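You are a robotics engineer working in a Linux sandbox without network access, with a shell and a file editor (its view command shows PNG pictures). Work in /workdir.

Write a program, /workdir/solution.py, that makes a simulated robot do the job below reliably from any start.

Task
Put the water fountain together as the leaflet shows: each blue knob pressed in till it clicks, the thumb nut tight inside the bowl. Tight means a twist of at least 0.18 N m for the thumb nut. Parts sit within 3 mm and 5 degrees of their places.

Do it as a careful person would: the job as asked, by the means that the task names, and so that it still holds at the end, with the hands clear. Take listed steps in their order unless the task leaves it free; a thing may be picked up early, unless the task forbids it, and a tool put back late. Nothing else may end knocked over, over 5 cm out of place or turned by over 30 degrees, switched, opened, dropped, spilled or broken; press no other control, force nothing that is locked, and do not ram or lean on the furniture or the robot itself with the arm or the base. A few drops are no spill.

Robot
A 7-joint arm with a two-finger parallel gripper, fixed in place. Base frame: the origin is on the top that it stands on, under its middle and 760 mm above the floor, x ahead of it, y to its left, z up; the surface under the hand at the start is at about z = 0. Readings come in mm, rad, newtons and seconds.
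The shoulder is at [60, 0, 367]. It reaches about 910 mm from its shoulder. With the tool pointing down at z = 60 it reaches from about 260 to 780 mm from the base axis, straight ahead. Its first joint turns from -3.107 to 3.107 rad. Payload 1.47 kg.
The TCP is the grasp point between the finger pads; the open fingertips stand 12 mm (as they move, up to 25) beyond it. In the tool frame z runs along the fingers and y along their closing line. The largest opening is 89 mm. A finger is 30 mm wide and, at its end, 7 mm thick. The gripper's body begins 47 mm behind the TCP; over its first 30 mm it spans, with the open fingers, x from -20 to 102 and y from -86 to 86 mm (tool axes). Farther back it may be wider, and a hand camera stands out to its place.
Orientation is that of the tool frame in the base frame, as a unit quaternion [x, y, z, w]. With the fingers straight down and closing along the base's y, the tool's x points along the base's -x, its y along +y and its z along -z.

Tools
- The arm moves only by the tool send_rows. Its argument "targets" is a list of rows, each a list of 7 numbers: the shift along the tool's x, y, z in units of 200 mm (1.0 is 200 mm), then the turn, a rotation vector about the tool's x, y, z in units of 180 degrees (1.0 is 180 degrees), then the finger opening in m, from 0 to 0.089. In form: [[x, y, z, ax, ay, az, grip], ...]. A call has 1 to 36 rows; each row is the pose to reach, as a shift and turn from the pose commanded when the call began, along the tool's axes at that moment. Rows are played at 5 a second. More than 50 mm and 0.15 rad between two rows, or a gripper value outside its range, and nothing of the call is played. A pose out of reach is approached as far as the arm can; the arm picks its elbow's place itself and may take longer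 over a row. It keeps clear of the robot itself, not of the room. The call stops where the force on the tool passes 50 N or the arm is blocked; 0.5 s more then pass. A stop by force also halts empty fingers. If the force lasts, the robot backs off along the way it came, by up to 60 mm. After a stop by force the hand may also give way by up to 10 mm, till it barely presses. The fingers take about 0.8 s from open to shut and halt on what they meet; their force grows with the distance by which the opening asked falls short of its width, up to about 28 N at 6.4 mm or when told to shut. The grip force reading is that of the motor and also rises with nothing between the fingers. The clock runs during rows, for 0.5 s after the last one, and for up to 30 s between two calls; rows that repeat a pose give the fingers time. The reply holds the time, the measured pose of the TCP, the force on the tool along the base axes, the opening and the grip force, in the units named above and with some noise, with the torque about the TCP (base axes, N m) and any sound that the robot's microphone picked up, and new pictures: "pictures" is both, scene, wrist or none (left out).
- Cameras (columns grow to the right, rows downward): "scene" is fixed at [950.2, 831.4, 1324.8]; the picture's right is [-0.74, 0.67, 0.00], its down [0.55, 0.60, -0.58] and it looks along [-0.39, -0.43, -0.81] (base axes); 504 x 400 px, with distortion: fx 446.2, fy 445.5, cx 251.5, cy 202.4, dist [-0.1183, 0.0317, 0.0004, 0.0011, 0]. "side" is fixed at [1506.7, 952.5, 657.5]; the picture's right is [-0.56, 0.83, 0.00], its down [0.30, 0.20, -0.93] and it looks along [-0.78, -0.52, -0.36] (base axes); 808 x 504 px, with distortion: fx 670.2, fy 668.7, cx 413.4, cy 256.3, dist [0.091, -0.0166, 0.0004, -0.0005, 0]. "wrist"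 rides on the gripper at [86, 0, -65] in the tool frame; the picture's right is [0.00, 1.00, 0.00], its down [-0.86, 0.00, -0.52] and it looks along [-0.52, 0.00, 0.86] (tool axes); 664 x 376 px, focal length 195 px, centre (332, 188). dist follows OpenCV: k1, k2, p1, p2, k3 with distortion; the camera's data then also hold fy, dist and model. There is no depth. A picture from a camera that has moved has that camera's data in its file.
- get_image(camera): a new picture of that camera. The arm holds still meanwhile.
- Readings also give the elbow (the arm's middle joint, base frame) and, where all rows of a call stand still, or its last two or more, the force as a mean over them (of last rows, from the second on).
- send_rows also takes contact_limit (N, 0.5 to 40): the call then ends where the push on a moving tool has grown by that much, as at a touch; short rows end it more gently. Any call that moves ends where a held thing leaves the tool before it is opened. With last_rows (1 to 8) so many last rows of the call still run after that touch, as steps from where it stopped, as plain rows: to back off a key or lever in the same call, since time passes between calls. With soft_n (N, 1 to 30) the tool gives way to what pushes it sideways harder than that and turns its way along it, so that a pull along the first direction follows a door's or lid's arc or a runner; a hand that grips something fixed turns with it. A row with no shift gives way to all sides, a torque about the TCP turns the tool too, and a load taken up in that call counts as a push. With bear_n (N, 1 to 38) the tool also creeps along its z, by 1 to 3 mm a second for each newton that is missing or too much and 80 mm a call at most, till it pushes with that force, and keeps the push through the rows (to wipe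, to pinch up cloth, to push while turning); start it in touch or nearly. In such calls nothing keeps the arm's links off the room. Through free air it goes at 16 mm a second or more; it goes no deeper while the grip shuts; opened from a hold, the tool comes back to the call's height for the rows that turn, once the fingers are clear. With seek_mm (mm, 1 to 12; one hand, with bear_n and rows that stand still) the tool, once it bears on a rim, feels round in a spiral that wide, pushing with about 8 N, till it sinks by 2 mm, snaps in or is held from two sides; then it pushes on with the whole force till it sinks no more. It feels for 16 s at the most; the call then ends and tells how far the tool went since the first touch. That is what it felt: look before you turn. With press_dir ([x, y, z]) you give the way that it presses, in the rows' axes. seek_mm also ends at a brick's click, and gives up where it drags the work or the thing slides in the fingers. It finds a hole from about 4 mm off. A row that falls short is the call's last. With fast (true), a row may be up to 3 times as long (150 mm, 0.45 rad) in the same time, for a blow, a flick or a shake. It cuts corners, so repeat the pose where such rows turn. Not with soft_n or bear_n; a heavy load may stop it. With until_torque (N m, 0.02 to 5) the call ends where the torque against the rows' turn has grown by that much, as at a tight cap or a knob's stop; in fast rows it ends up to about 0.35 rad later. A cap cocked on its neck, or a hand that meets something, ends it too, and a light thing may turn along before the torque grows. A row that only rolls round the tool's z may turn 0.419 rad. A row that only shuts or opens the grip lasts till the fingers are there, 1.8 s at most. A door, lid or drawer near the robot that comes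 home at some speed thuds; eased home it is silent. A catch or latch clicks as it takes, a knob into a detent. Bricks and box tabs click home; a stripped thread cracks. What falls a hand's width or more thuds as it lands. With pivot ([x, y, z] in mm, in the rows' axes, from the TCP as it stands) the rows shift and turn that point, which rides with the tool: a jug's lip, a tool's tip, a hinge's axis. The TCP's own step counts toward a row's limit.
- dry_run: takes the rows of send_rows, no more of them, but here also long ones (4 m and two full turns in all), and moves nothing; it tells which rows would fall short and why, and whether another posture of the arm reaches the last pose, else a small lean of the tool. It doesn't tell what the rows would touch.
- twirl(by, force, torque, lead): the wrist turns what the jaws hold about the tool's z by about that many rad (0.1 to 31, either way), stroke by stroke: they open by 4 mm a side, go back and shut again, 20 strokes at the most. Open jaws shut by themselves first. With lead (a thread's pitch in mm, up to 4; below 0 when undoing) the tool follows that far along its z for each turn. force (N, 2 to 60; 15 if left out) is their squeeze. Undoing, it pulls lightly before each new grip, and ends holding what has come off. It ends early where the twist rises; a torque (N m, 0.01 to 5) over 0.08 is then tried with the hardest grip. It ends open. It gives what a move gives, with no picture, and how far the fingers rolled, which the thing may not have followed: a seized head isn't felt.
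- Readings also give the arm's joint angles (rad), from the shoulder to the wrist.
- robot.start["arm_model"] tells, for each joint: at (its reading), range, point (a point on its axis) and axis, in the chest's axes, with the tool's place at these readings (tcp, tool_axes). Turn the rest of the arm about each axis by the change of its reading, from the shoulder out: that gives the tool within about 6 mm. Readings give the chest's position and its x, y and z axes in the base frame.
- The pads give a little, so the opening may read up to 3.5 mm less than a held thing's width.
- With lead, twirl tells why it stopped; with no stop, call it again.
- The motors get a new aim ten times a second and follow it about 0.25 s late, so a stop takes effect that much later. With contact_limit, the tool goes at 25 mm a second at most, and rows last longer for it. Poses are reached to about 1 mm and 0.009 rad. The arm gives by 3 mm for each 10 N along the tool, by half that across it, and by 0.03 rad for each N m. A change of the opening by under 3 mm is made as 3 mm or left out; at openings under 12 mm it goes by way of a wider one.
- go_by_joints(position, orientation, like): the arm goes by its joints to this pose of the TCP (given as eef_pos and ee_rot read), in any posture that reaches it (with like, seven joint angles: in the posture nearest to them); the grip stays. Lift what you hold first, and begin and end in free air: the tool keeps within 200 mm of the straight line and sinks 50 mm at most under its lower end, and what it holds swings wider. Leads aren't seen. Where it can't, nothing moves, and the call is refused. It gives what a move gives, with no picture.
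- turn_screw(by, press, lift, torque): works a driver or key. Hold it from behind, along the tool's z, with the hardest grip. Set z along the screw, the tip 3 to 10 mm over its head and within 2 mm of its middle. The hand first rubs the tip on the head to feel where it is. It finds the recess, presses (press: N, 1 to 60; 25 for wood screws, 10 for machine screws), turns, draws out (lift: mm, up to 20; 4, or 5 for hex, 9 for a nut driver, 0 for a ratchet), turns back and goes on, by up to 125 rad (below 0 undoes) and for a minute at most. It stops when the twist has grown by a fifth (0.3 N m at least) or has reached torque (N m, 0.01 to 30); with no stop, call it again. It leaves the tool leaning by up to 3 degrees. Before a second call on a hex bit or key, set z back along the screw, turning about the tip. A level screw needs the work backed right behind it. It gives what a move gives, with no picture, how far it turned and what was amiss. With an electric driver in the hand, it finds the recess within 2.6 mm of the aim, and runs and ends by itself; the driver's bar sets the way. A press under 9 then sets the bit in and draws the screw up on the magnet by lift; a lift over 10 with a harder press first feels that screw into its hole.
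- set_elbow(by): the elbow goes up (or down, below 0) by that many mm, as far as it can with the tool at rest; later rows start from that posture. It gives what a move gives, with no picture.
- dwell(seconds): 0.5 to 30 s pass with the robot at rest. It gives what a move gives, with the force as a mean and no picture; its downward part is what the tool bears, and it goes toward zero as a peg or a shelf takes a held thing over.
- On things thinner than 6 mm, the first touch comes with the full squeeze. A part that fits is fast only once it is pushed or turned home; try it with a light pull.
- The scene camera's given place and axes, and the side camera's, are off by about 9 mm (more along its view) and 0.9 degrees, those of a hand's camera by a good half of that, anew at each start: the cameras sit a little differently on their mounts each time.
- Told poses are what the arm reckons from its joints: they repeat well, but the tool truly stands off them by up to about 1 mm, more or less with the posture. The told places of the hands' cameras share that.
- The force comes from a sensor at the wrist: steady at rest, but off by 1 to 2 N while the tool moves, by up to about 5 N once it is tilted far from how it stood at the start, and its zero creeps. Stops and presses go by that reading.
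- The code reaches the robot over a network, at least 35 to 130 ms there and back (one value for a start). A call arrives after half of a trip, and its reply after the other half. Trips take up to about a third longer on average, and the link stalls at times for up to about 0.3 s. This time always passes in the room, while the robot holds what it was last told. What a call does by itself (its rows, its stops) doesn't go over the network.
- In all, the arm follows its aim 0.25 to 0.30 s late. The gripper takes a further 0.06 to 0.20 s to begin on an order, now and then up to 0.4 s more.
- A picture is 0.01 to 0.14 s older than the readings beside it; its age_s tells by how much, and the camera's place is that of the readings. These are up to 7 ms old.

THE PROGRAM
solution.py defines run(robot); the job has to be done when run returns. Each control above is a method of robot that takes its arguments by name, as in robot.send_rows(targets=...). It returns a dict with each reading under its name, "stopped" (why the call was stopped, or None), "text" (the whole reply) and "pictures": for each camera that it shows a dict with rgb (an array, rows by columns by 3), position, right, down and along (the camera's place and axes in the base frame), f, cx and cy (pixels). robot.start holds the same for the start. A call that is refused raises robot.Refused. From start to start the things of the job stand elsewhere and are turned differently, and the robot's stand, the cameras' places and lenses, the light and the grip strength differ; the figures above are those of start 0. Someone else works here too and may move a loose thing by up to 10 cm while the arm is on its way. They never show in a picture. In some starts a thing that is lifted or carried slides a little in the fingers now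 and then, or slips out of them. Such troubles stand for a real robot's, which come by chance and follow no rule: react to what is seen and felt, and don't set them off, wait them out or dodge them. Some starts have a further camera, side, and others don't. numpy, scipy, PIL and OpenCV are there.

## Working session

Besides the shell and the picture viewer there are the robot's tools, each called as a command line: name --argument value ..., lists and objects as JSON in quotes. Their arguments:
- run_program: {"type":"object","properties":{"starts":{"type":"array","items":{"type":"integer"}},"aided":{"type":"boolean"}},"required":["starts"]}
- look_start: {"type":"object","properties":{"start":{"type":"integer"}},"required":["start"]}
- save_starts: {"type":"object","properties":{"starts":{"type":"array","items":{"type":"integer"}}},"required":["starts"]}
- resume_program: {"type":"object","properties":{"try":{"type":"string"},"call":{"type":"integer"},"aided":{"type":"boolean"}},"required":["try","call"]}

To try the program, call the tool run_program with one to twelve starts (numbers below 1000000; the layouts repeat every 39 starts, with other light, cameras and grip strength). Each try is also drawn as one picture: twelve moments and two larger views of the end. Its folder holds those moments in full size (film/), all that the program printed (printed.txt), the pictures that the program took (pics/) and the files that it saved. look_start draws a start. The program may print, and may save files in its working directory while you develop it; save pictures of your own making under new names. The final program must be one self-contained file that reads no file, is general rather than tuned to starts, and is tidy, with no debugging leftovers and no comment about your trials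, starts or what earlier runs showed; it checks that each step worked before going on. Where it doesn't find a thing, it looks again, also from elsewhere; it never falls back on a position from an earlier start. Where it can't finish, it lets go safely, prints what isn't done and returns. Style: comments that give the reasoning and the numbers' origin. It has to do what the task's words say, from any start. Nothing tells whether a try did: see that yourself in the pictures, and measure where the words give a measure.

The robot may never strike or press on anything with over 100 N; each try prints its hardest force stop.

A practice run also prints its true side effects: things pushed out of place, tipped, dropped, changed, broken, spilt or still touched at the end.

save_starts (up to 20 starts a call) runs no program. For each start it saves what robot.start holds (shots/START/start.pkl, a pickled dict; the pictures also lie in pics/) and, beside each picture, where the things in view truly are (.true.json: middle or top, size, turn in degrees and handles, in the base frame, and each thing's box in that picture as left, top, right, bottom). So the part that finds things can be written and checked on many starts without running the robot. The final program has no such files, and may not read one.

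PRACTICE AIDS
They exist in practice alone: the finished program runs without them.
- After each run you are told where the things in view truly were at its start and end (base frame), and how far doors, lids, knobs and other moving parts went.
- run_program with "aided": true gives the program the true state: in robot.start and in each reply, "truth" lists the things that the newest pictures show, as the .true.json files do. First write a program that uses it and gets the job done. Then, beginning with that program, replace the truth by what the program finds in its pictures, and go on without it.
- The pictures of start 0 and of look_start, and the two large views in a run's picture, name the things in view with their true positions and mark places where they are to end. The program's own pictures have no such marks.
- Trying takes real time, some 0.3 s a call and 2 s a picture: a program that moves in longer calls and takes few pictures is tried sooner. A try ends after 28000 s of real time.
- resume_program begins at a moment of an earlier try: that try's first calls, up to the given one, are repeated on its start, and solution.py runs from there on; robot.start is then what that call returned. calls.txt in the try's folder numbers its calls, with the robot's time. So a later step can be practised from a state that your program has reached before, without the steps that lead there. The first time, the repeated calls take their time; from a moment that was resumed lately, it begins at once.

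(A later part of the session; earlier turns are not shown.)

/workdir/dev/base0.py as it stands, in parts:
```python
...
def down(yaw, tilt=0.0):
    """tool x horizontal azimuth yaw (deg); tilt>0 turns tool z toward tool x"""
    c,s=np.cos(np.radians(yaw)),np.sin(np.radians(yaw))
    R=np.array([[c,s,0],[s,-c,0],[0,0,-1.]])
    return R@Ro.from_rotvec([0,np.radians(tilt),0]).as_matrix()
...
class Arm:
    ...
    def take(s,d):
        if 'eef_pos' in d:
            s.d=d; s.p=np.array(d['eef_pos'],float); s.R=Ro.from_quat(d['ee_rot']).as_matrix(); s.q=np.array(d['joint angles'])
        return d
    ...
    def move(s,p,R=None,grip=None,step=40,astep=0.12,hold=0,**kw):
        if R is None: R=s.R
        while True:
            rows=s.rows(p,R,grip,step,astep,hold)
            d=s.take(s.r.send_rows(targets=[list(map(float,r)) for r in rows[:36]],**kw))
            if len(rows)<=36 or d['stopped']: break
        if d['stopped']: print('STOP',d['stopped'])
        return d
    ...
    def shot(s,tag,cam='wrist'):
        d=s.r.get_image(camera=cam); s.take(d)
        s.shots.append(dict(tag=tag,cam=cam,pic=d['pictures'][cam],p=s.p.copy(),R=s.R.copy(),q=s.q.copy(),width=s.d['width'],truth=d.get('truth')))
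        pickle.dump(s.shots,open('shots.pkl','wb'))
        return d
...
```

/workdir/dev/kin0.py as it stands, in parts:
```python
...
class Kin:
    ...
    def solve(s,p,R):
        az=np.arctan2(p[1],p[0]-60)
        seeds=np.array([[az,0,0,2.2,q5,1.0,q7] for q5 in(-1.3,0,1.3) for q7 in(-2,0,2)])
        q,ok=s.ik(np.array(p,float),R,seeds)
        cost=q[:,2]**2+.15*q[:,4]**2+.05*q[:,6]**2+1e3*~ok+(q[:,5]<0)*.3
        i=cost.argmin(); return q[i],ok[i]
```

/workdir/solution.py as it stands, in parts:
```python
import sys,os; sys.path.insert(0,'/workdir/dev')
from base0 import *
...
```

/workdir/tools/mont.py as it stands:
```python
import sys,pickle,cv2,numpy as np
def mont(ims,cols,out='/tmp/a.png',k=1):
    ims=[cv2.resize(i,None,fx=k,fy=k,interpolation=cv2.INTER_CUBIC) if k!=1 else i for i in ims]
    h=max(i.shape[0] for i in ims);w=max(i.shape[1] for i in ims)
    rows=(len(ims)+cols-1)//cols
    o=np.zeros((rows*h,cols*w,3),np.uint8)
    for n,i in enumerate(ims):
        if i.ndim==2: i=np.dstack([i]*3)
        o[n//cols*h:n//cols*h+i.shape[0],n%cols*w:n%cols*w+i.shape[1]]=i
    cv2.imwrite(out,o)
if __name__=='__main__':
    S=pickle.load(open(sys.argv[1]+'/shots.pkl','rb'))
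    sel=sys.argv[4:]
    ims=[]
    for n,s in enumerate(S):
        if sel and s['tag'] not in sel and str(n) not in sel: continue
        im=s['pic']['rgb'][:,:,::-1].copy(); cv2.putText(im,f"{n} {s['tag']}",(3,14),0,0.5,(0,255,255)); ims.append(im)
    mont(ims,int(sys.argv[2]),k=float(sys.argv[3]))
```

```bash
cd /workdir; python3 -c "
import sys; sys.path.insert(0,'tools')
from mont import *
S=pickle.load(open('runs/004_start13/shots.pkl','rb'))
for s in S:
    if s['cam']=='wrist': print(s['tag'],s['width'],(s['R'].T@(s['pic']['position']-s['p'])).round(2),(s['R'].T@s['pic']['along']).round(4))
D={s['tag']:s['pic']['rgb'][:,:,::-1] for s in S}
mont([D[k][0:330,200:620] for k in D if k.startswith('hand')],4,k=1.15)
mont([D[k] for k in ['footside2','crossside','lidside','sieveside','bowlside','leaf']],2,out='/tmp/b.png',k=1.45)
"
```

```text
cal0 88.8 [ 86.05  -0.3  -64.63] [-5.183e-01  7.000e-04  8.552e-01]
cal1 88.8 [ 86.27  -0.14 -64.63] [-0.5173 -0.0013  0.8559]
cal2 88.8 [ 8.584e+01 -4.000e-02 -6.491e+01] [-0.5173  0.0012  0.8558]
cal3 88.8 [ 85.92  -0.   -64.75] [-0.5173  0.002   0.8558]
cal4 88.8 [ 86.37   0.12 -64.8 ] [-0.5172 -0.0029  0.8559]
cal5 88.8 [ 86.41   0.5  -64.5 ] [-0.5166 -0.0011  0.8562]
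cal6 88.8 [ 86.53  -0.22 -64.68] [-0.5168 -0.0018  0.8561]
cal7 88.8 [ 86.26  -0.14 -64.58] [-5.193e-01  3.000e-04  8.546e-01]
cal8 88.8 [ 8.613e+01  1.000e-02 -6.486e+01] [-0.5164  0.0028  0.8563]
cal9 88.8 [ 86.28   0.5  -64.62] [-0.5165  0.0014  0.8562]
f89 88.8 [ 86.1   -0.46 -64.7 ] [-0.5184  0.0013  0.8551]
f50 49.9 [ 86.1   -0.56 -64.7 ] [-0.5184  0.0013  0.8552]
f23 22.8 [ 86.2   -0.56 -64.7 ] [-0.5184  0.0013  0.8552]
f0 0.0 [ 86.1   -0.56 -64.7 ] [-0.5184  0.0012  0.8552]
f89 88.8 [ 8.591e+01 -7.000e-02 -6.462e+01] [-0.5177  0.0033  0.8556]
f50 49.7 [ 8.591e+01 -7.000e-02 -6.462e+01] [-0.5177  0.0033  0.8556]
f23 22.8 [ 8.601e+01 -7.000e-02 -6.462e+01] [-0.5177  0.0033  0.8555]
f0 0.0 [ 8.601e+01 -7.000e-02 -6.462e+01] [-0.5177  0.0033  0.8555]
footside 88.8 [ 86.12  -0.66 -64.28] [-0.5183  0.001   0.8553]
footside2 88.8 [ 86.23  -0.47 -64.41] [-0.5184  0.0021  0.8551]
crossside 88.8 [ 86.47  -0.69 -64.97] [-0.5186  0.0019  0.8549]
lidside 88.8 [ 86.1   -0.61 -64.35] [-0.5187  0.0013  0.855 ]
sieveside 88.8 [ 86.2   -0.31 -64.62] [-0.5187  0.0013  0.8551]
bowlside 88.8 [ 8.576e+01  5.000e-02 -6.447e+01] [-5.165e-01  4.000e-04  8.564e-01]
leaf 88.8 [ 86.    -0.53 -64.55] [-5.177e-01  5.000e-04  8.555e-01]
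leaf2 88.8 [ 85.94  -0.51 -64.51] [-0.5178  0.002   0.8555]
```

View /tmp/a.png

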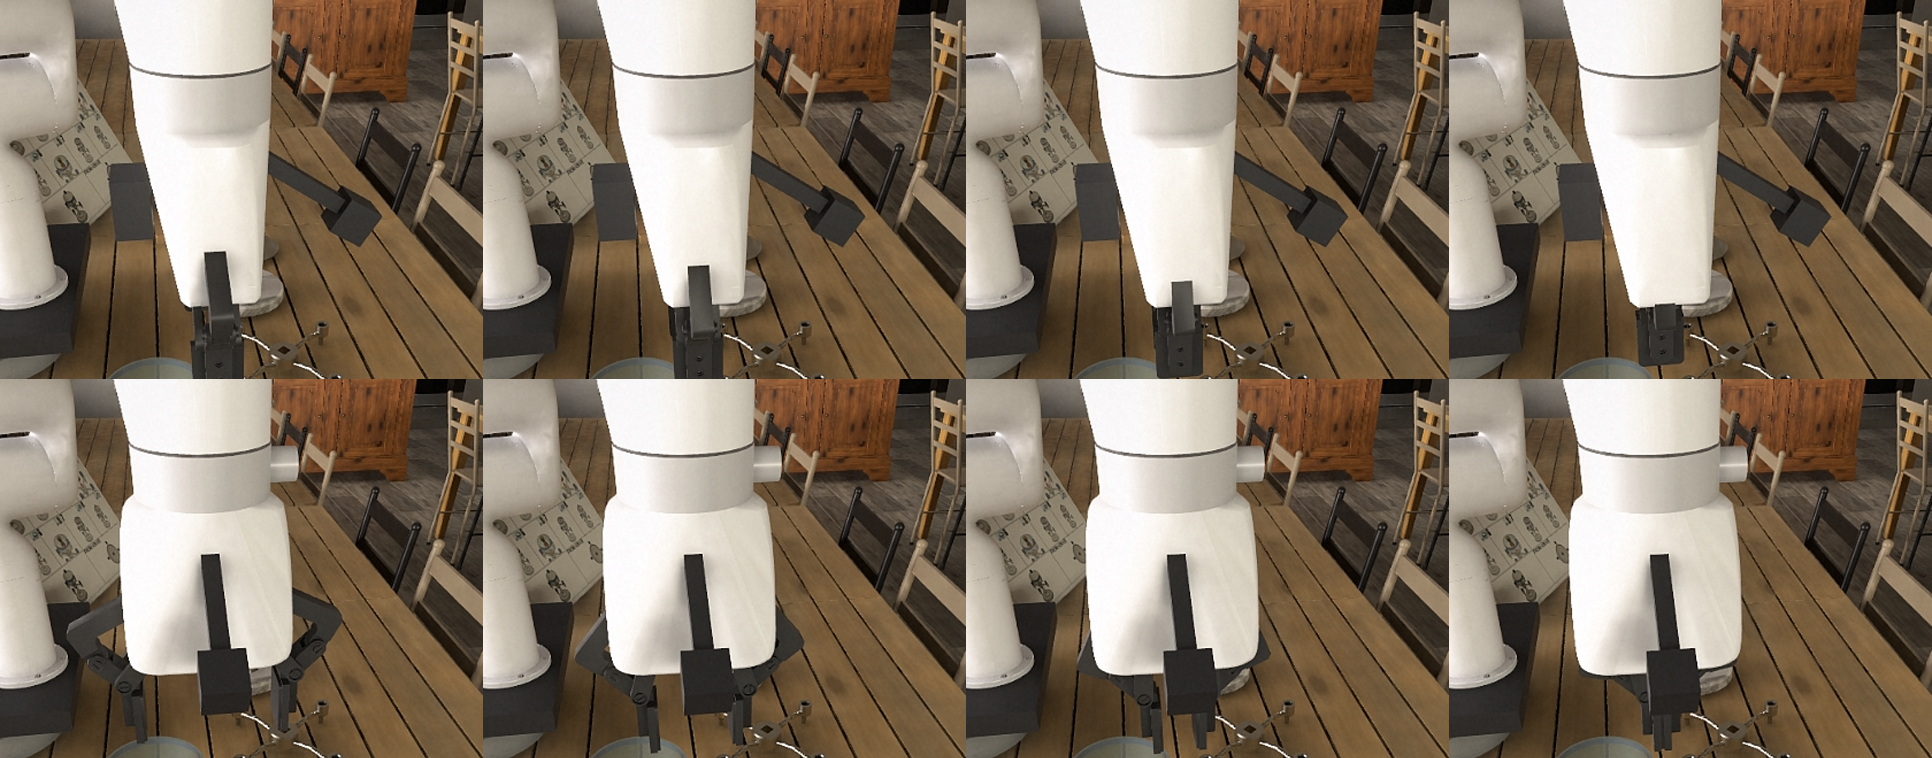

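View /tmp/b.png

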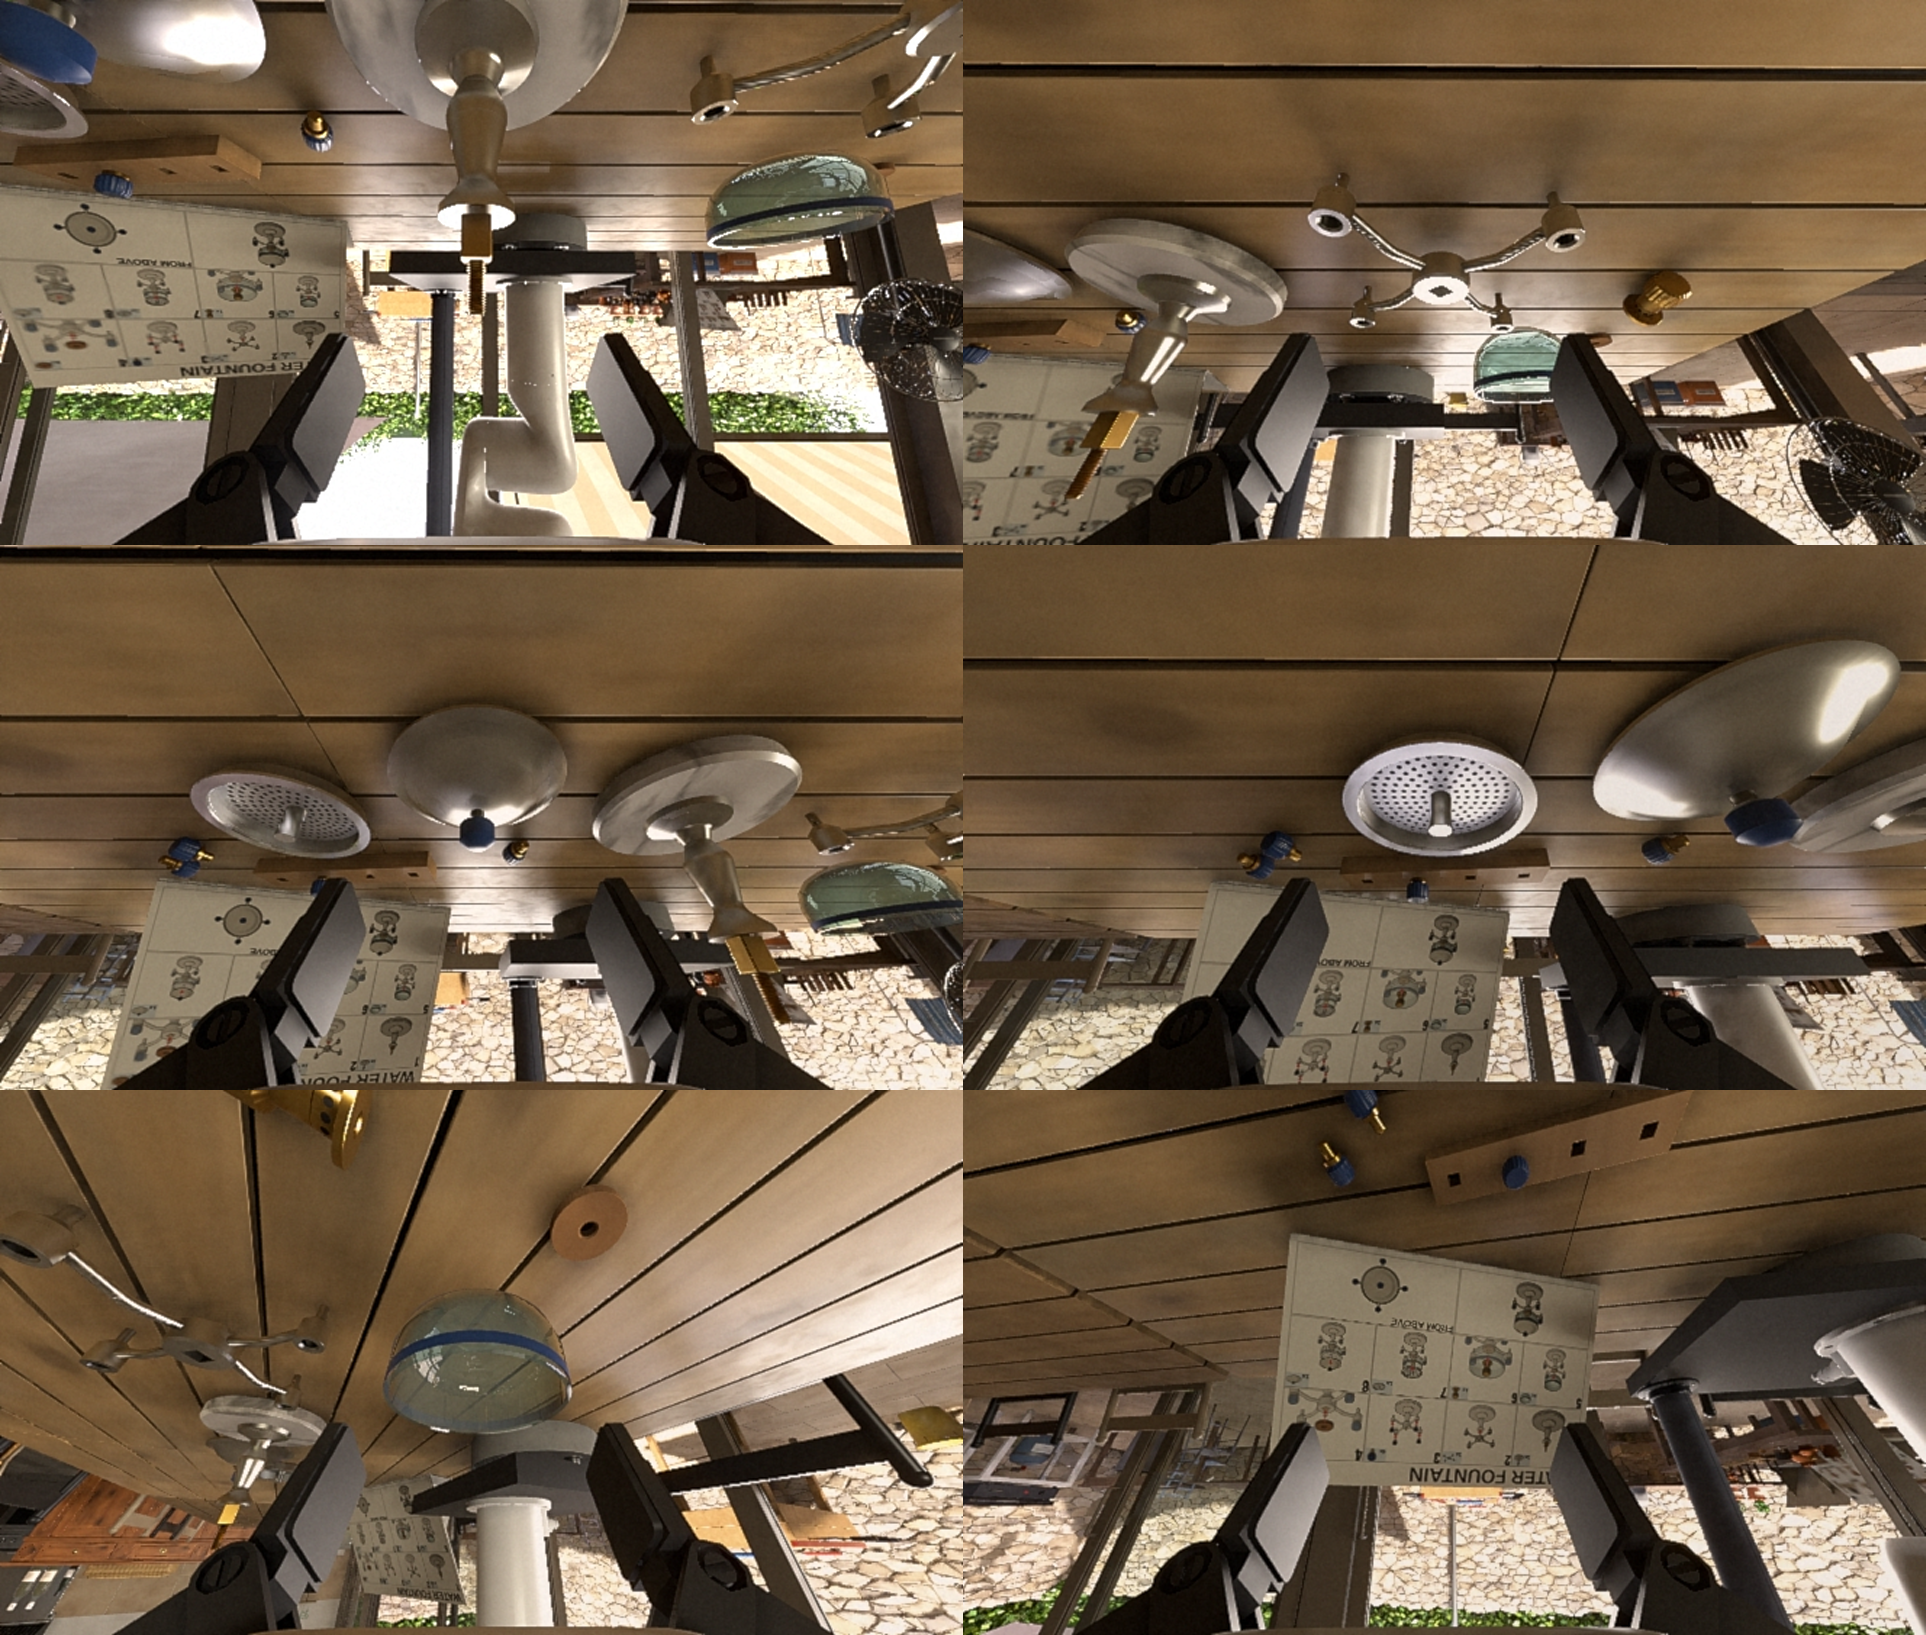

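```bash
cd /workdir; cat > dev/cal0.py <<'E'
import pickle,numpy as np,cv2,sys,time
from scipy.spatial.transform import Rotation as Ro
np.set_printoptions(precision=3,suppress=True,linewidth=200)
NOMP=np.array([86.2,0,-64.6]); NOMR=np.array([[0,1,0],[-.8557,0,-.5175],[-.5175,0,.8557]]).T
def told(s,src):
    p=s['pic']
    if src=='cam':
        return p['position'],Ro.from_matrix(np.array([p['right'],p['down'],p['along']]).T).as_matrix()
    return s['p']+s['R']@NOMP,s['R']@NOMR
def cam(s,th,src='cam'):
    c,R=told(s,src)
    return c+R@th[:3],R@Ro.from_rotvec(th[3:6]/300).as_matrix()
def proj(s,th,X,src='cam'):
    c,R=cam(s,th,src); Y=(X-c)@R; z=np.maximum(Y[...,2:],1)
    u=Y[...,:2]/z
    f=s['pic']['f']*(1+th[7]/300)
    return u*f*(1+th[8]/1000*(u**2).sum(-1,keepdims=True))+[s['pic']['cx']-.5,s['pic']['cy']-.5]
def handmask():
    m=np.ones((376,664),np.uint8)
    cv2.fillPoly(m,[np.array([[20,376],[130,290],[215,205],[275,205],[275,320],[389,320],[389,205],[449,205],[534,290],[644,376]])],0)
    m[:3]=0;m[-3:]=0;m[:,:3]=0;m[:,-3:]=0
    return m
def calibrate(S,src='cam',free=(0,1,2,3,4,5,6),verbose=False):
    th=np.zeros(9)
    G=[];M=[]
    for s in S:
        rgb=cv2.GaussianBlur(s['pic']['rgb'].astype(np.float32),(0,0),1)+4
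        L=np.log(rgb); hm=handmask()
        ch=np.dstack([L[...,0]-L[...,2],L[...,1]-(L[...,0]+L[...,2])/2])
        med=np.median(ch[60:250,200:464].reshape(-1,2),0)
        non=((np.abs(ch[...,0]-med[0])>.35*med[0])|(np.abs(ch[...,1]-med[1])>.1)).astype(np.uint8)
        non=cv2.dilate(cv2.morphologyEx(non,cv2.MORPH_OPEN,np.ones((7,7),np.uint8)),np.ones((15,15),np.uint8))
        M.append((hm&(1-non)).astype(np.float32))
        G.append(s['pic']['rgb'].astype(np.float32).mean(2))
    for step,sig,its in((5,2,4),(3,1.5,3),(2,1.2,4)):
        X=np.stack(np.meshgrid(np.arange(200,760,step),np.arange(-330,600,step),[0.],indexing='ij'),-1)[:,:,0].astype(float)
        for it in range(its):
            X[...,2]=th[6]
            I=[];W=[];J=[]
            for s,g,m in zip(S,G,M):
                uv=proj(s,th,X,src).astype(np.float32)
                c,R=cam(s,th,src)
                dist=np.linalg.norm(X-c,axis=2)
                w=cv2.remap(m,uv,None,cv2.INTER_LINEAR)*(c[2]/dist>.6)
                gs=cv2.GaussianBlur(g,(0,0),max(.3,step*.5*195/c[2]))
                r=cv2.remap(gs,uv,None,cv2.INTER_LINEAR,borderMode=cv2.BORDER_REPLICATE)
                r=cv2.GaussianBlur(r,(0,0),sig)/(cv2.GaussianBlur(r,(0,0),sig*3)+3)-1
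                w=cv2.erode((w>.99).astype(np.uint8),np.ones((7,7),np.uint8)).astype(np.float32)
                gx,gy=np.gradient(r,step)
                # ground shift of the ray per parameter
                ray=(X-c)@R
                jj=[]
                for k in free:
                    t=th.copy();t[k]+=.1
                    c2,R2=cam(s,t,src); u=ray[...,:2]/ray[...,2:]
                    u=u*(1-(k==7)*.1/300-(k==8)*.1/1000*(u**2).sum(-1,keepdims=True))
                    d=np.dstack([u,np.ones(u.shape[:2])])@R2.T
                    Y=c2+d*((t[6]-c2[2])/np.minimum(d[...,2:],-1e-3))
                    jj.append(-((Y[...,0]-X[...,0])*gx+(Y[...,1]-X[...,1])*gy)/.1)
                I.append(r);W.append(w);J.append(np.stack(jj,-1).astype(np.float32))
            I=np.array(I);W=np.array(W);J=np.array(J)*W[...,None]
            for _ in range(2):
                sw=W.sum(0)+1e-6; T=(W*I).sum(0)/sw; res=I-T
                if _==0: W=W/(1+(res/.1)**2)
            Jc=J-(W[...,None]*J).sum(0)/sw[...,None]
            ok=W>0; A=Jc[ok].astype(float);b=res[ok];w=W[ok]
            H=(A*w[:,None]).T@A; d=-np.linalg.solve(H+1e-4*np.eye(len(free)),(A*w[:,None]).T@b)
            th[list(free)]+=d*1.3
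            if verbose: print(step,th,np.sqrt((w*b*b).sum()/w.sum()))
    print(src,th,'rms',np.sqrt((w*b*b).sum()/w.sum()))
    # residual shift for each view across the planks
    print([round(float((W[i]*res[i]*np.gradient(I[i],step)[0]).sum()/(W[i]*np.gradient(I[i],step)[0]**2).sum()),2) for i in range(len(S))])
    return th,I,W
if __name__=='__main__':
    S=[s for s in pickle.load(open('runs/004_start13/shots.pkl','rb')) if s['tag'].startswith('cal')]
    t=time.time()
    th,I,W=calibrate(S,verbose=True);print(time.time()-t)
    sys.path.insert(0,'tools'); from mont import mont
    mont([np.clip((128+i*300)*(.4+.6*(w>0)),0,255).astype(np.uint8) for i,w in zip(I,W)],4)
    calibrate(S,'tool'); calibrate(S,'cam',range(9)); calibrate(S[:6]);calibrate(S[6:]+S[:1])
E
python3 dev/cal0.py
```

```text
5 [-0.419  5.041 -5.068  1.667  3.61   0.046  6.635  0.     0.   ] 0.015247046
5 [ 0.911  3.152 -0.995  1.127  2.246  0.172  4.115  0.     0.   ] 0.0119380355
5 [ 0.475  3.317 -0.652  1.283  2.65   0.168  4.111  0.     0.   ] 0.011731305
5 [ 0.589  3.371 -0.539  1.34   2.551  0.179  4.145  0.     0.   ] 0.011706347
3 [0.95  1.715 1.236 0.34  2.417 0.072 0.806 0.    0.   ] 0.015938908
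3 [0.959 1.303 0.999 0.024 2.392 0.04  0.244 0.    0.   ] 0.015522128
3 [ 0.948  1.083  0.905 -0.149  2.391  0.028 -0.08   0.     0.   ] 0.015450582
2 [ 1.095  0.431  1.258 -0.674  2.289 -0.048 -1.085  0.     0.   ] 0.01870945
2 [ 1.115  0.208  1.251 -0.834  2.263 -0.093 -1.377  0.     0.   ] 0.018376261
2 [ 1.104  0.188  1.12  -0.867  2.267 -0.096 -1.381  0.     0.   ] 0.018331017
2 [ 1.1    0.179  1.058 -0.881  2.268 -0.097 -1.38   0.     0.   ] 0.018323459
cam [ 1.1    0.179  1.058 -0.881  2.268 -0.097 -1.38   0.     0.   ] rms 0.018323459
[-0.01, 0.04, 0.08, 0.08, 0.04, 0.06, -0.25, -0.09, -0.19, -0.08]
4.620102167129517
tool [ 1.022  0.69   0.658 -0.521  2.311 -0.441 -0.177  0.     0.   ] rms 0.018529477
[0.0, 0.15, 0.14, -0.07, -0.25, 0.21, -0.26, -0.02, -0.24, -0.01]
cam [ 1.133  0.594  1.817 -0.737  2.244 -0.085 -0.309 -1.511  0.61 ] rms 0.018079048
[-0.01, 0.01, 0.01, 0.04, 0.03, 0.03, -0.19, 0.01, -0.13, -0.01]
cam [   1.344   27.409 -139.744   -1.197    2.095    0.029  146.305    0.       0.   ] rms 0.018587617
[-0.13, -0.01, 0.07, 0.1, 0.23, -0.13]
cam [ 0.951 -0.307  3.106 -0.565  2.468 -1.249 -2.53   0.     0.   ] rms 0.012557237
[-0.01, -0.01, 0.01, 0.0, 0.0]
```

View /tmp/a.png

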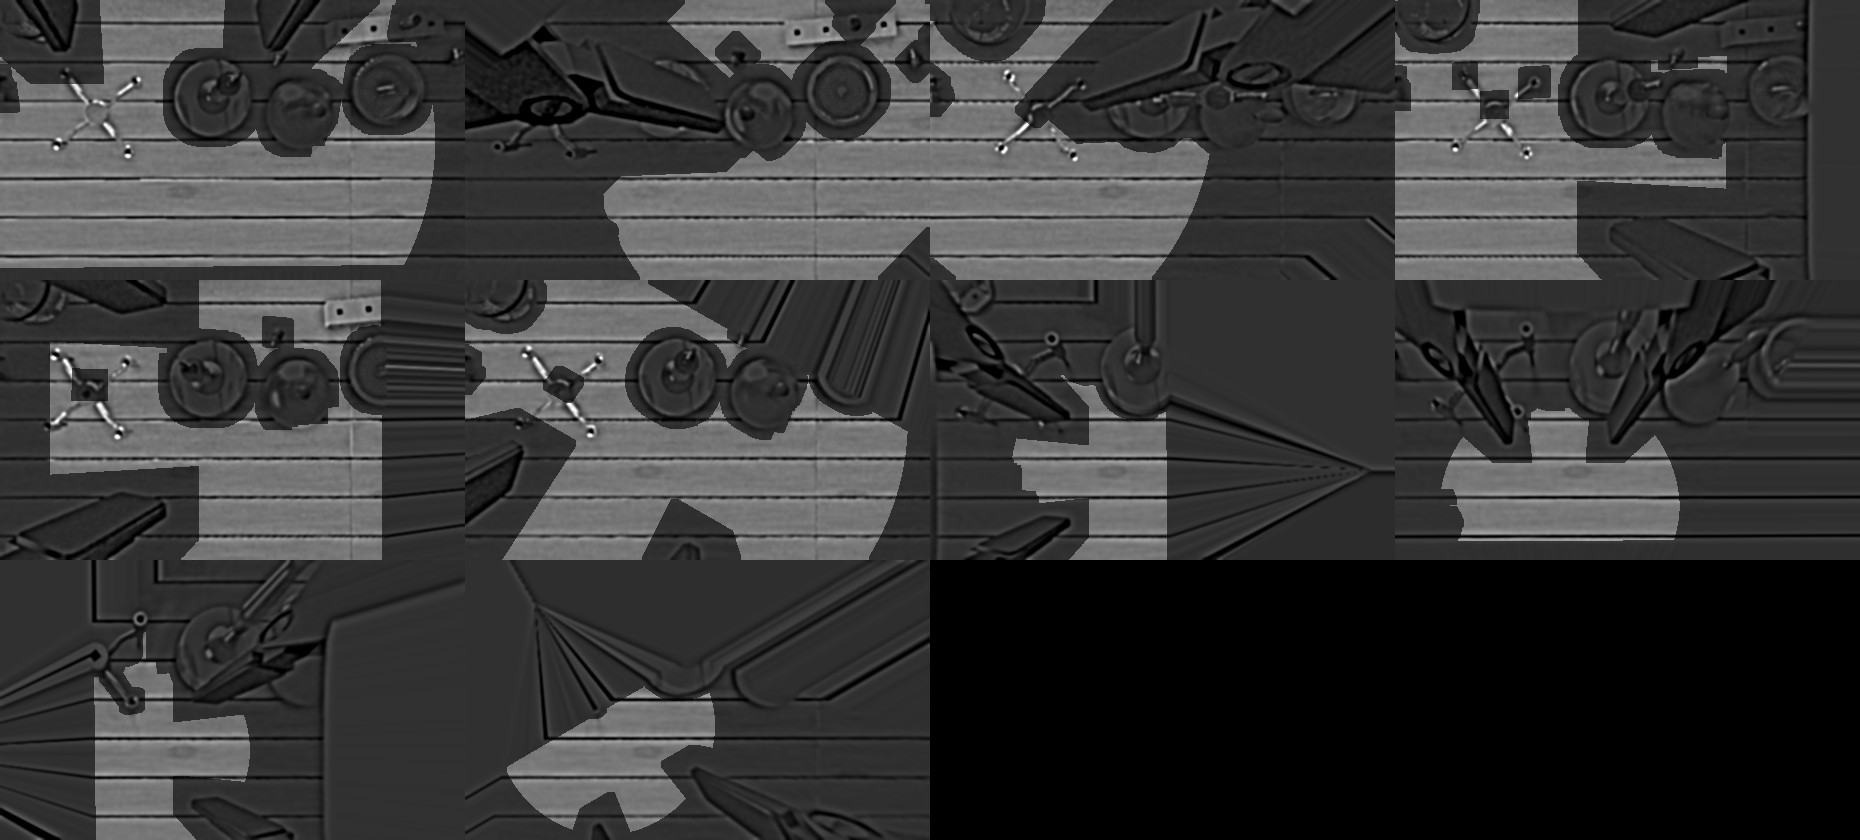

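```bash
cd /workdir; cat > tools/prof.py <<'E'
import sys; sys.path[:0]=['/workdir/dev','/workdir/tools']
from cal0 import *; from mont import mont
def plane(s,th,o,u,v,ur,vr,k=6,grid=10):
    a=np.arange(ur[0],ur[1],1/k);b=np.arange(vr[1],vr[0],-1/k)
    X=np.array(o)+a[None,:,None]*np.array(u)+b[:,None,None]*np.array(v)
    im=cv2.remap(s['pic']['rgb'][:,:,::-1],proj(s,th,X).astype(np.float32),None,cv2.INTER_CUBIC)
    im=np.clip((im/255.)**.8*255,0,255).astype(np.uint8)
    for x in range(-200,300,grid):
        for y in range(-200,300,grid):
            cv2.circle(im,(int((x-ur[0])*k),int((vr[1]-y)*k)),1,(0,255,0),-1)
        cv2.putText(im,str(x),(int((x-ur[0])*k)-8,12),0,.35,(0,255,255)); cv2.putText(im,str(x),(0,int((vr[1]-x)*k)+4),0,.35,(0,255,255))
    return im
def prof(s,th,xy,ur,vr,k=6,grid=10):
    c,R=cam(s,th); d=np.r_[xy,0]-c; u=np.array([d[1],-d[0],0]);u/=np.linalg.norm(u)
    print(s['tag'],'cam dist',np.hypot(*d[:2]).round(1),'h',c[2].round(1))
    return plane(s,th,np.r_[xy,0],u,[0,0,1],ur,vr,k,grid)
if __name__=='__main__':
    A=pickle.load(open('runs/004_start13/shots.pkl','rb'));D={s['tag']:s for s in A}
    th,_,_=calibrate([s for s in A if s['tag'].startswith('cal')],free=range(6))
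    ims=[prof(D['footside2'],th,[400,90],(-40,40),(70,170),8,5),prof(D['lidside'],th,[430,262],(-40,40),(10,80),8,5),prof(D['sieveside'],th,[385,425],(-40,40),(-20,60),8,5)]
    mont(ims,3)
    ims=[prof(D['bowlside'],th,[245,-230],(-80,80),(-30,110),4),prof(D['crossside'],th,[431,-126],(-30,30),(-10,60),9,5),plane(D['cal6'],th,[431,-126,38],[1,0,0],[0,1,0],(-110,110),(-110,110),3)]
    mont(ims,3,out='/tmp/b.png')
E
python3 tools/prof.py
```

```text
cam [ 1.05   0.905 -0.217 -0.582  2.29  -0.107  0.     0.     0.   ] rms 0.018367907
[-0.01, 0.04, 0.09, 0.06, 0.05, 0.04, -0.26, -0.1, -0.24, 0.02]
footside2 cam dist 128.8 h 161.6
lidside cam dist 165.3 h 151.5
sieveside cam dist 165.6 h 132.0
bowlside cam dist 181.7 h 163.6
crossside cam dist 182.5 h 142.9
```

View /tmp/a.png

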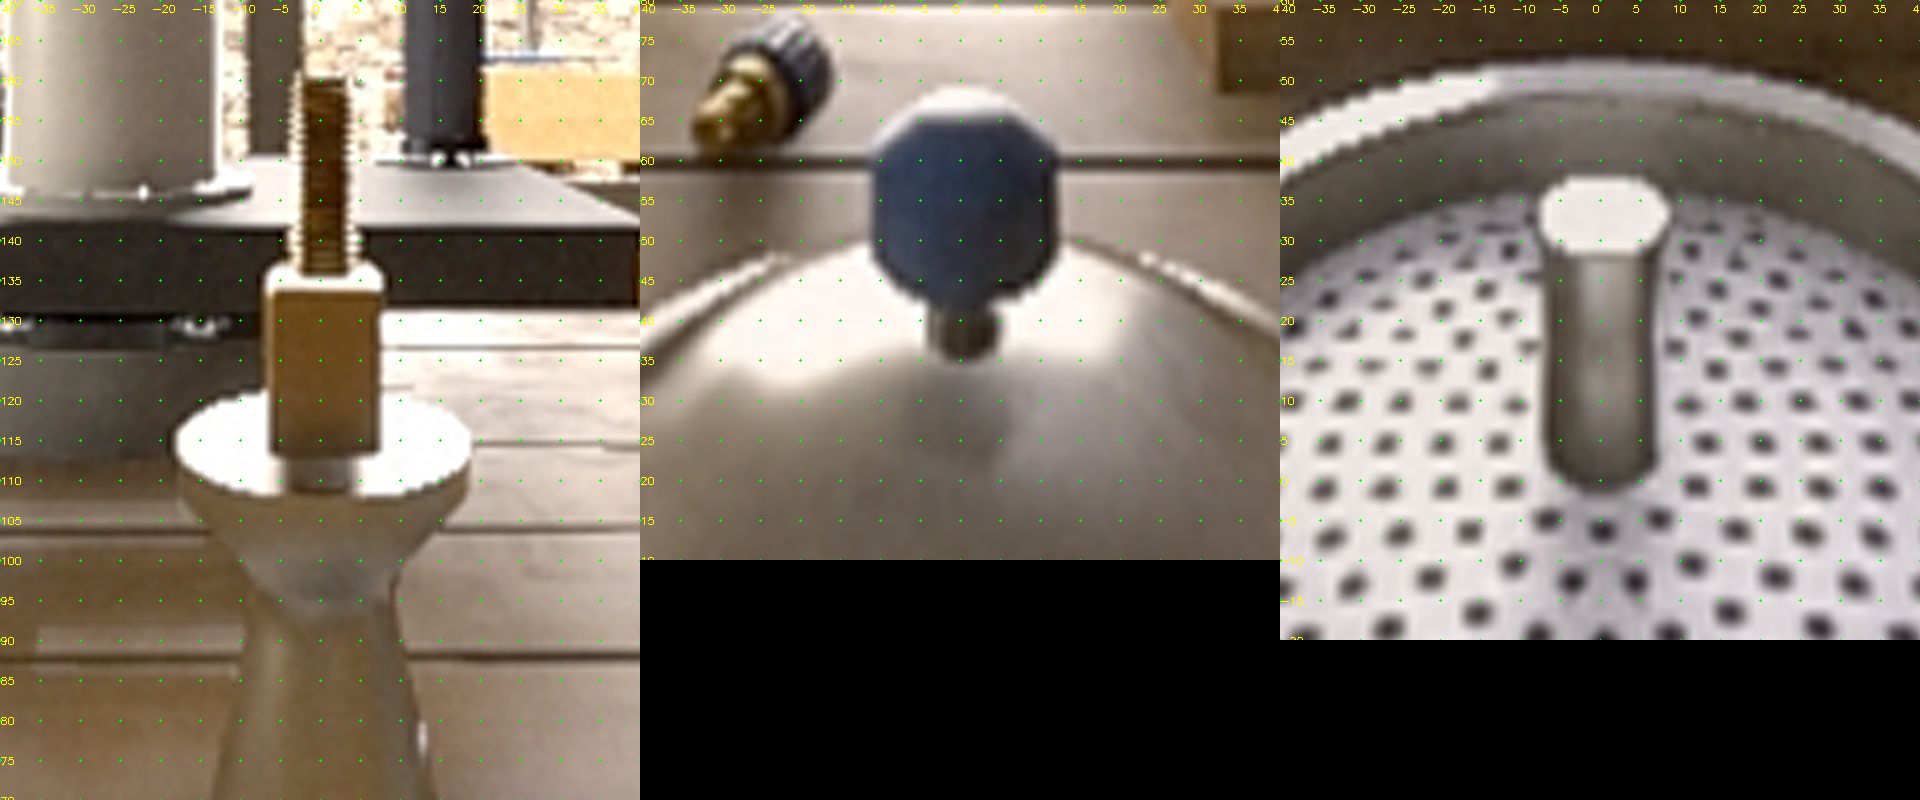

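View /tmp/b.png

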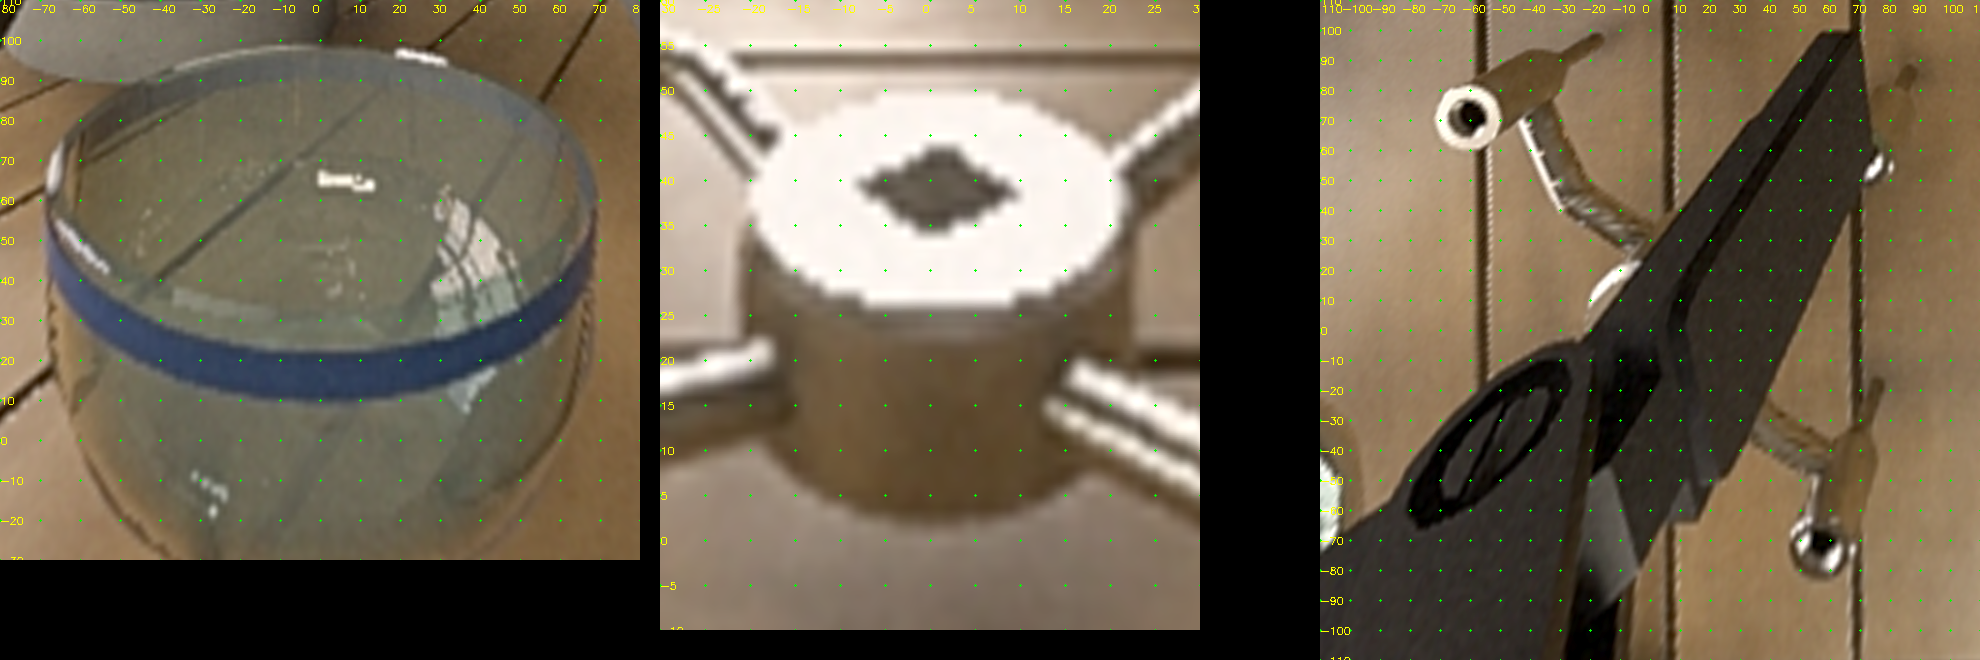

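```bash
cd /workdir; cat >> dev/base0.py <<'E'
def tip(w): return np.sqrt(3025-(w/2-8.98)**2)-30.04
def _say(s,tag,d=None):
    d=d or s.d
    extra=[l for l in d['text'].split('\n') if not l.startswith(('t:','eef_pos','ee_rot','contact_force','moment','width','finger_force','joint angles','elbow','chest'))]
    print(f"{tag}: t={d['t']} p={s.p} F={d['contact_force']} M={d['moment']} w={d['width']} ff={d['finger_force']}",extra)
Arm.say=_say
def _bear(s,n,seek=None,dirn=None,rows=10,**kw):
    if seek: kw['seek_mm']=seek
    if dirn is not None: kw['press_dir']=[float(v) for v in s.R.T@np.array(dirn,float)]
    d=s.take(s.r.send_rows(targets=[[0,0,0,0,0,0,s.grip]]*rows,bear_n=n,**kw)); s.say('bear'); return d
Arm.bear=_bear
def things(d,name): return [t for t in d['truth'] if t['name']==name]
def U(deg): return np.array([np.cos(np.radians(deg)),np.sin(np.radians(deg)),0])
Z=np.array([0,0,1.])
E
cat > solution.py <<'E'
import sys,os; sys.path.insert(0,'/workdir/dev')
from base0 import *
def run(robot):
    a=Arm(robot)
    T={t['name']:t for t in robot.start['truth']}
    F=np.array(T['fountain foot']['centre'])*[1,1,0]; fy=T['fountain foot']['yaw']
    C=np.array(T['tap cross']['centre'])*[1,1,0]; cy=T['tap cross']['yaw']
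    yaw=(cy+45+45)%90-45
    a.go(C+Z*250,down(yaw)); a.move(C+Z*110,down(yaw),grip=60); a.snap('crosshover')
    a.move(C+Z*(25+tip(40)),down(yaw),contact_limit=8); a.say('down'); a.snap('crossdown')
    a.move(a.p,grip=0); a.say('shut'); a.snap('crossshut'); zc=a.p[2]
    a.move(a.p+Z*170); d=a.snap('crossup',n=4); a.say('up'); print(things(d,'tap cross'))
    yaw2=(fy+45-yaw+45)%90-45+yaw
    a.move(F+Z*(zc+160-16+10),down(yaw2),hold=2); d=a.snap('crossover'); print(things(d,'tap cross'))
    a.move(F+Z*(zc+114.5-17-3),down(yaw2),contact_limit=6); a.say('lower'); d=a.snap('crosslow',n=4);  print(things(d,'tap cross'))
    a.bear(10,seek=4); d=a.snap('crossseek',n=4); print(things(d,'tap cross'),things(d,'fountain foot'))
    a.move(a.p,grip=60); a.move(a.p+Z*100); d=a.snap('crossdone'); a.shot('s','side');print(things(d,'tap cross'),things(d,'fountain foot'))
    cy=things(d,'tap cross')[0]['yaw']
    for K,ky,th,sock,az in [([297,298,11.5],-175,40,cy+90*round((180-cy)/90),90),([329,579,11.5],14,10,cy+90*round((-90-cy)/90),70)]:
        ax=U(ky); H=np.array(K)-8*ax
        R=down(ky,th); s=max(0,(th-15)/30*7); dd=(10-(15-s)*np.sin(np.radians(th)))/np.cos(np.radians(th))
        loc=np.array([-s,0,tip(23)-dd]); P=H-R@loc
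        a.move(a.p*[1,1,0]+Z*300)
        a.go(P*[1,1,0]+Z*250,R); a.move(P+Z*70,R,grip=36); a.snap('khover')
        a.move(P,R,contact_limit=6); a.say('kdown'); a.snap('kdown')
        a.move(a.p,grip=0); a.say('kshut'); a.snap('kshut'); loc=a.R.T@(H-a.p); loc[1]=0; axl=a.R.T@ax
        a.move(a.p+Z*260); d=a.snap('kup'); print(things(d,'tap knob'))
        R2=down(az+180,th-90); print('axis',R2@axl)
        S=F+U(sock)*92+Z*136
        P=S+Z*(25+8)-R2@loc
        a.go(P+Z*80,R2); a.move(P,R2,hold=2); d=a.snap('kover'); print(things(d,'tap knob'),S); a.shot('s','side')
        a.move(P-Z*24,R2,contact_limit=4); a.say('klower'); d=a.snap('klow',n=4); a.say('rest'); print(things(d,'tap knob'))
        a.bear(25,seek=3,dirn=-Z); d=a.snap('kseek',n=4); a.say('rest'); print(things(d,'tap knob'),things(d,'fountain foot'),things(d,'tap cross')); a.shot('s','side')
        a.move(a.p,grip=36); a.move(a.p+Z*60); d=a.snap('kdone');print(things(d,'tap knob'))
E
```

```text
(no output)
```

run_program --starts '[2]' --aided true

```text
start 2: the program ran to its end; ended at 138 s after 63 calls; force stops 0; side effects: none; picture: runs/005_start2/film.png
truly, at the start (base frame, mm): fountain foot middle [381.0, 150.0, 80.0], turned 94.0 degrees; tap cross middle [424.0, -53.0, 19.0], turned 151.0 degrees; cork washer middle [382.0, -336.0, 4.0], turned -137.0 degrees; glass bowl middle [245.0, -180.0, 38.0], turned 90.0 degrees; ice sieve middle [385.0, 475.0, 16.0], turned 90.0 degrees; domed lid middle [423.0, 323.0, 33.0], turned 94.0 degrees; tap knob middle [296.0, 346.0, 12.0], turned 47.0 degrees; tap knob middle [297.0, 298.0, 12.0], turned -175.0 degrees; tap knob middle [382.0, 591.0, 12.0], turned -15.0 degrees; tap knob middle [329.0, 579.0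, 12.0], turned 14.0 degrees; thumb nut middle [232.0, -362.0, 16.0], turned 125.0 degrees
truly, at the end (base frame, mm): fountain foot middle [381.0, 150.0, 80.0], turned 94.0 degrees; tap cross middle [381.0, 150.0, 118.0], turned -176.0 degrees; cork washer middle [382.0, -336.0, 4.0], turned -137.0 degrees; glass bowl middle [245.0, -180.0, 38.0], turned 90.0 degrees; ice sieve middle [385.0, 475.0, 16.0], turned 90.0 degrees; domed lid middle [423.0, 323.0, 33.0], turned 94.0 degrees; tap knob middle [296.0, 346.0, 12.0], turned 47.0 degrees; tap knob middle [289.0, 144.0, 142.0], turned -88.0 degrees; tap knob middle [382.0, 591.0, 12.0], turned -15.0 degrees; tap knob middle [387.0, 58.0, 142.0], turned -107.0 degrees; thumb nut middle [232.0, -362.0, 16.0], turned 125.0 degrees
 -3.142]"]
[{'name': 'tap knob', 'centre': [296.0, 346.0, 12.0], 'size': [23.0, 23.0, 34.0], 'yaw': 47.0, 'tilt': 90, 'foot_top_z': [0.0, 23.0]}, {'name': 'tap knob', 'centre': [289.0, 143.0, 143.0], 'size': [23.0, 23.0, 34.0], 'yaw': -88.0, 'tilt': 3, 'foot_top_z': [125.0, 160.0]}, {'name': 'tap knob', 'centre': [382.0, 591.0, 12.0], 'size': [23.0, 23.0, 34.0], 'yaw': -15.0, 'tilt': 90, 'foot_top_z': [0.0, 23.0]}, {'name': 'tap knob', 'centre': [387.0, 58.0, 140.0], 'size': [23.0, 23.0, 34.0], 'yaw': -110.0, 'tilt': 0, 'foot_top_z': [123.0, 157.0]}]
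bear: t=131.2 p=[379.5  39.6 146.2] F=[0.0, 0.9, 4.9] M=[0.02, 0.09, 0.07] w=22.8 ff=27.4 ['mean force: [1.08, 0.57, 8.24]', "joints allow a turn about the tool's z of: [2.967, -3.142]", 'the tool went since the first touch: [-1.7, -1.5, -4.1]', 'heard: snap', 'stopped in row 10: it sank and bears again, or is held from two sides; the commanded pose is now the measured one']
rest: t=132.7 p=[379.5  39.7 146.3] F=[0.1, 0.8, 5.3] M=[0.02, 0.04, 0.12] w=22.8 ff=27.4 ['mean force: [-0.18, 0.91, 5.33]', "joints allow a turn about the tool's z of: [2.967, -3.142]"]
[{'name': 'tap knob', 'centre': [296.0, 346.0, 12.0], 'size': [23.0, 23.0, 34.0], 'yaw': 47.0, 'tilt': 90, 'foot_top_z': [0.0, 23.0]}, {'name': 'tap knob', 'centre': [288.0, 143.0, 141.0], 'size': [23.0, 23.0, 34.0], 'yaw': -88.0, 'tilt': 4, 'foot_top_z': [123.0, 159.0]}, {'name': 'tap knob', 'centre': [382.0, 591.0, 12.0], 'size': [23.0, 23.0, 34.0], 'yaw': -15.0, 'tilt': 90, 'foot_top_z': [0.0, 23.0]}, {'name': 'tap knob', 'centre': [386.0, 57.0, 138.0], 'size': [23.0, 23.0, 34.0], 'yaw': -107.0, 'tilt': 4, 'foot_top_z': [120.0, 155.0]}] [{'name': 'fountain foot', 'centre': [381.0, 150.0, 80.0], 'size': [144.0, 144.0, 160.0], 'yaw': 94.0, 'tilt': 0, 'foot_top_z': [0.0, 160.0]}] [{'name': 'tap cross', 'centre': [381.0, 150.0, 119.0], 'size': [205.0, 205.0, 38.0], 'yaw': -176.0, 'tilt': 4, 'foot_top_z': [92.0, 147.0]}]
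[{'name': 'tap knob', 'centre': [296.0, 346.0, 12.0], 'size': [23.0, 23.0, 34.0], 'yaw': 47.0, 'tilt': 90, 'foot_top_z': [0.0, 23.0]}, {'name': 'tap knob', 'centre': [289.0, 144.0, 142.0], 'size': [23.0, 23.0, 34.0], 'yaw': -88.0, 'tilt': 0, 'foot_top_z': [125.0, 159.0]}, {'name': 'tap knob', 'centre': [382.0, 591.0, 12.0], 'size': [23.0, 23.0, 34.0], 'yaw': -15.0, 'tilt': 90, 'foot_top_z': [0.0, 23.0]}, {'name': 'tap knob', 'centre': [387.0, 58.0, 142.0], 'size': [23.0, 23.0, 34.0], 'yaw': -107.0, 'tilt': 0, 'foot_top_z': [125.0, 159.0]}]
```

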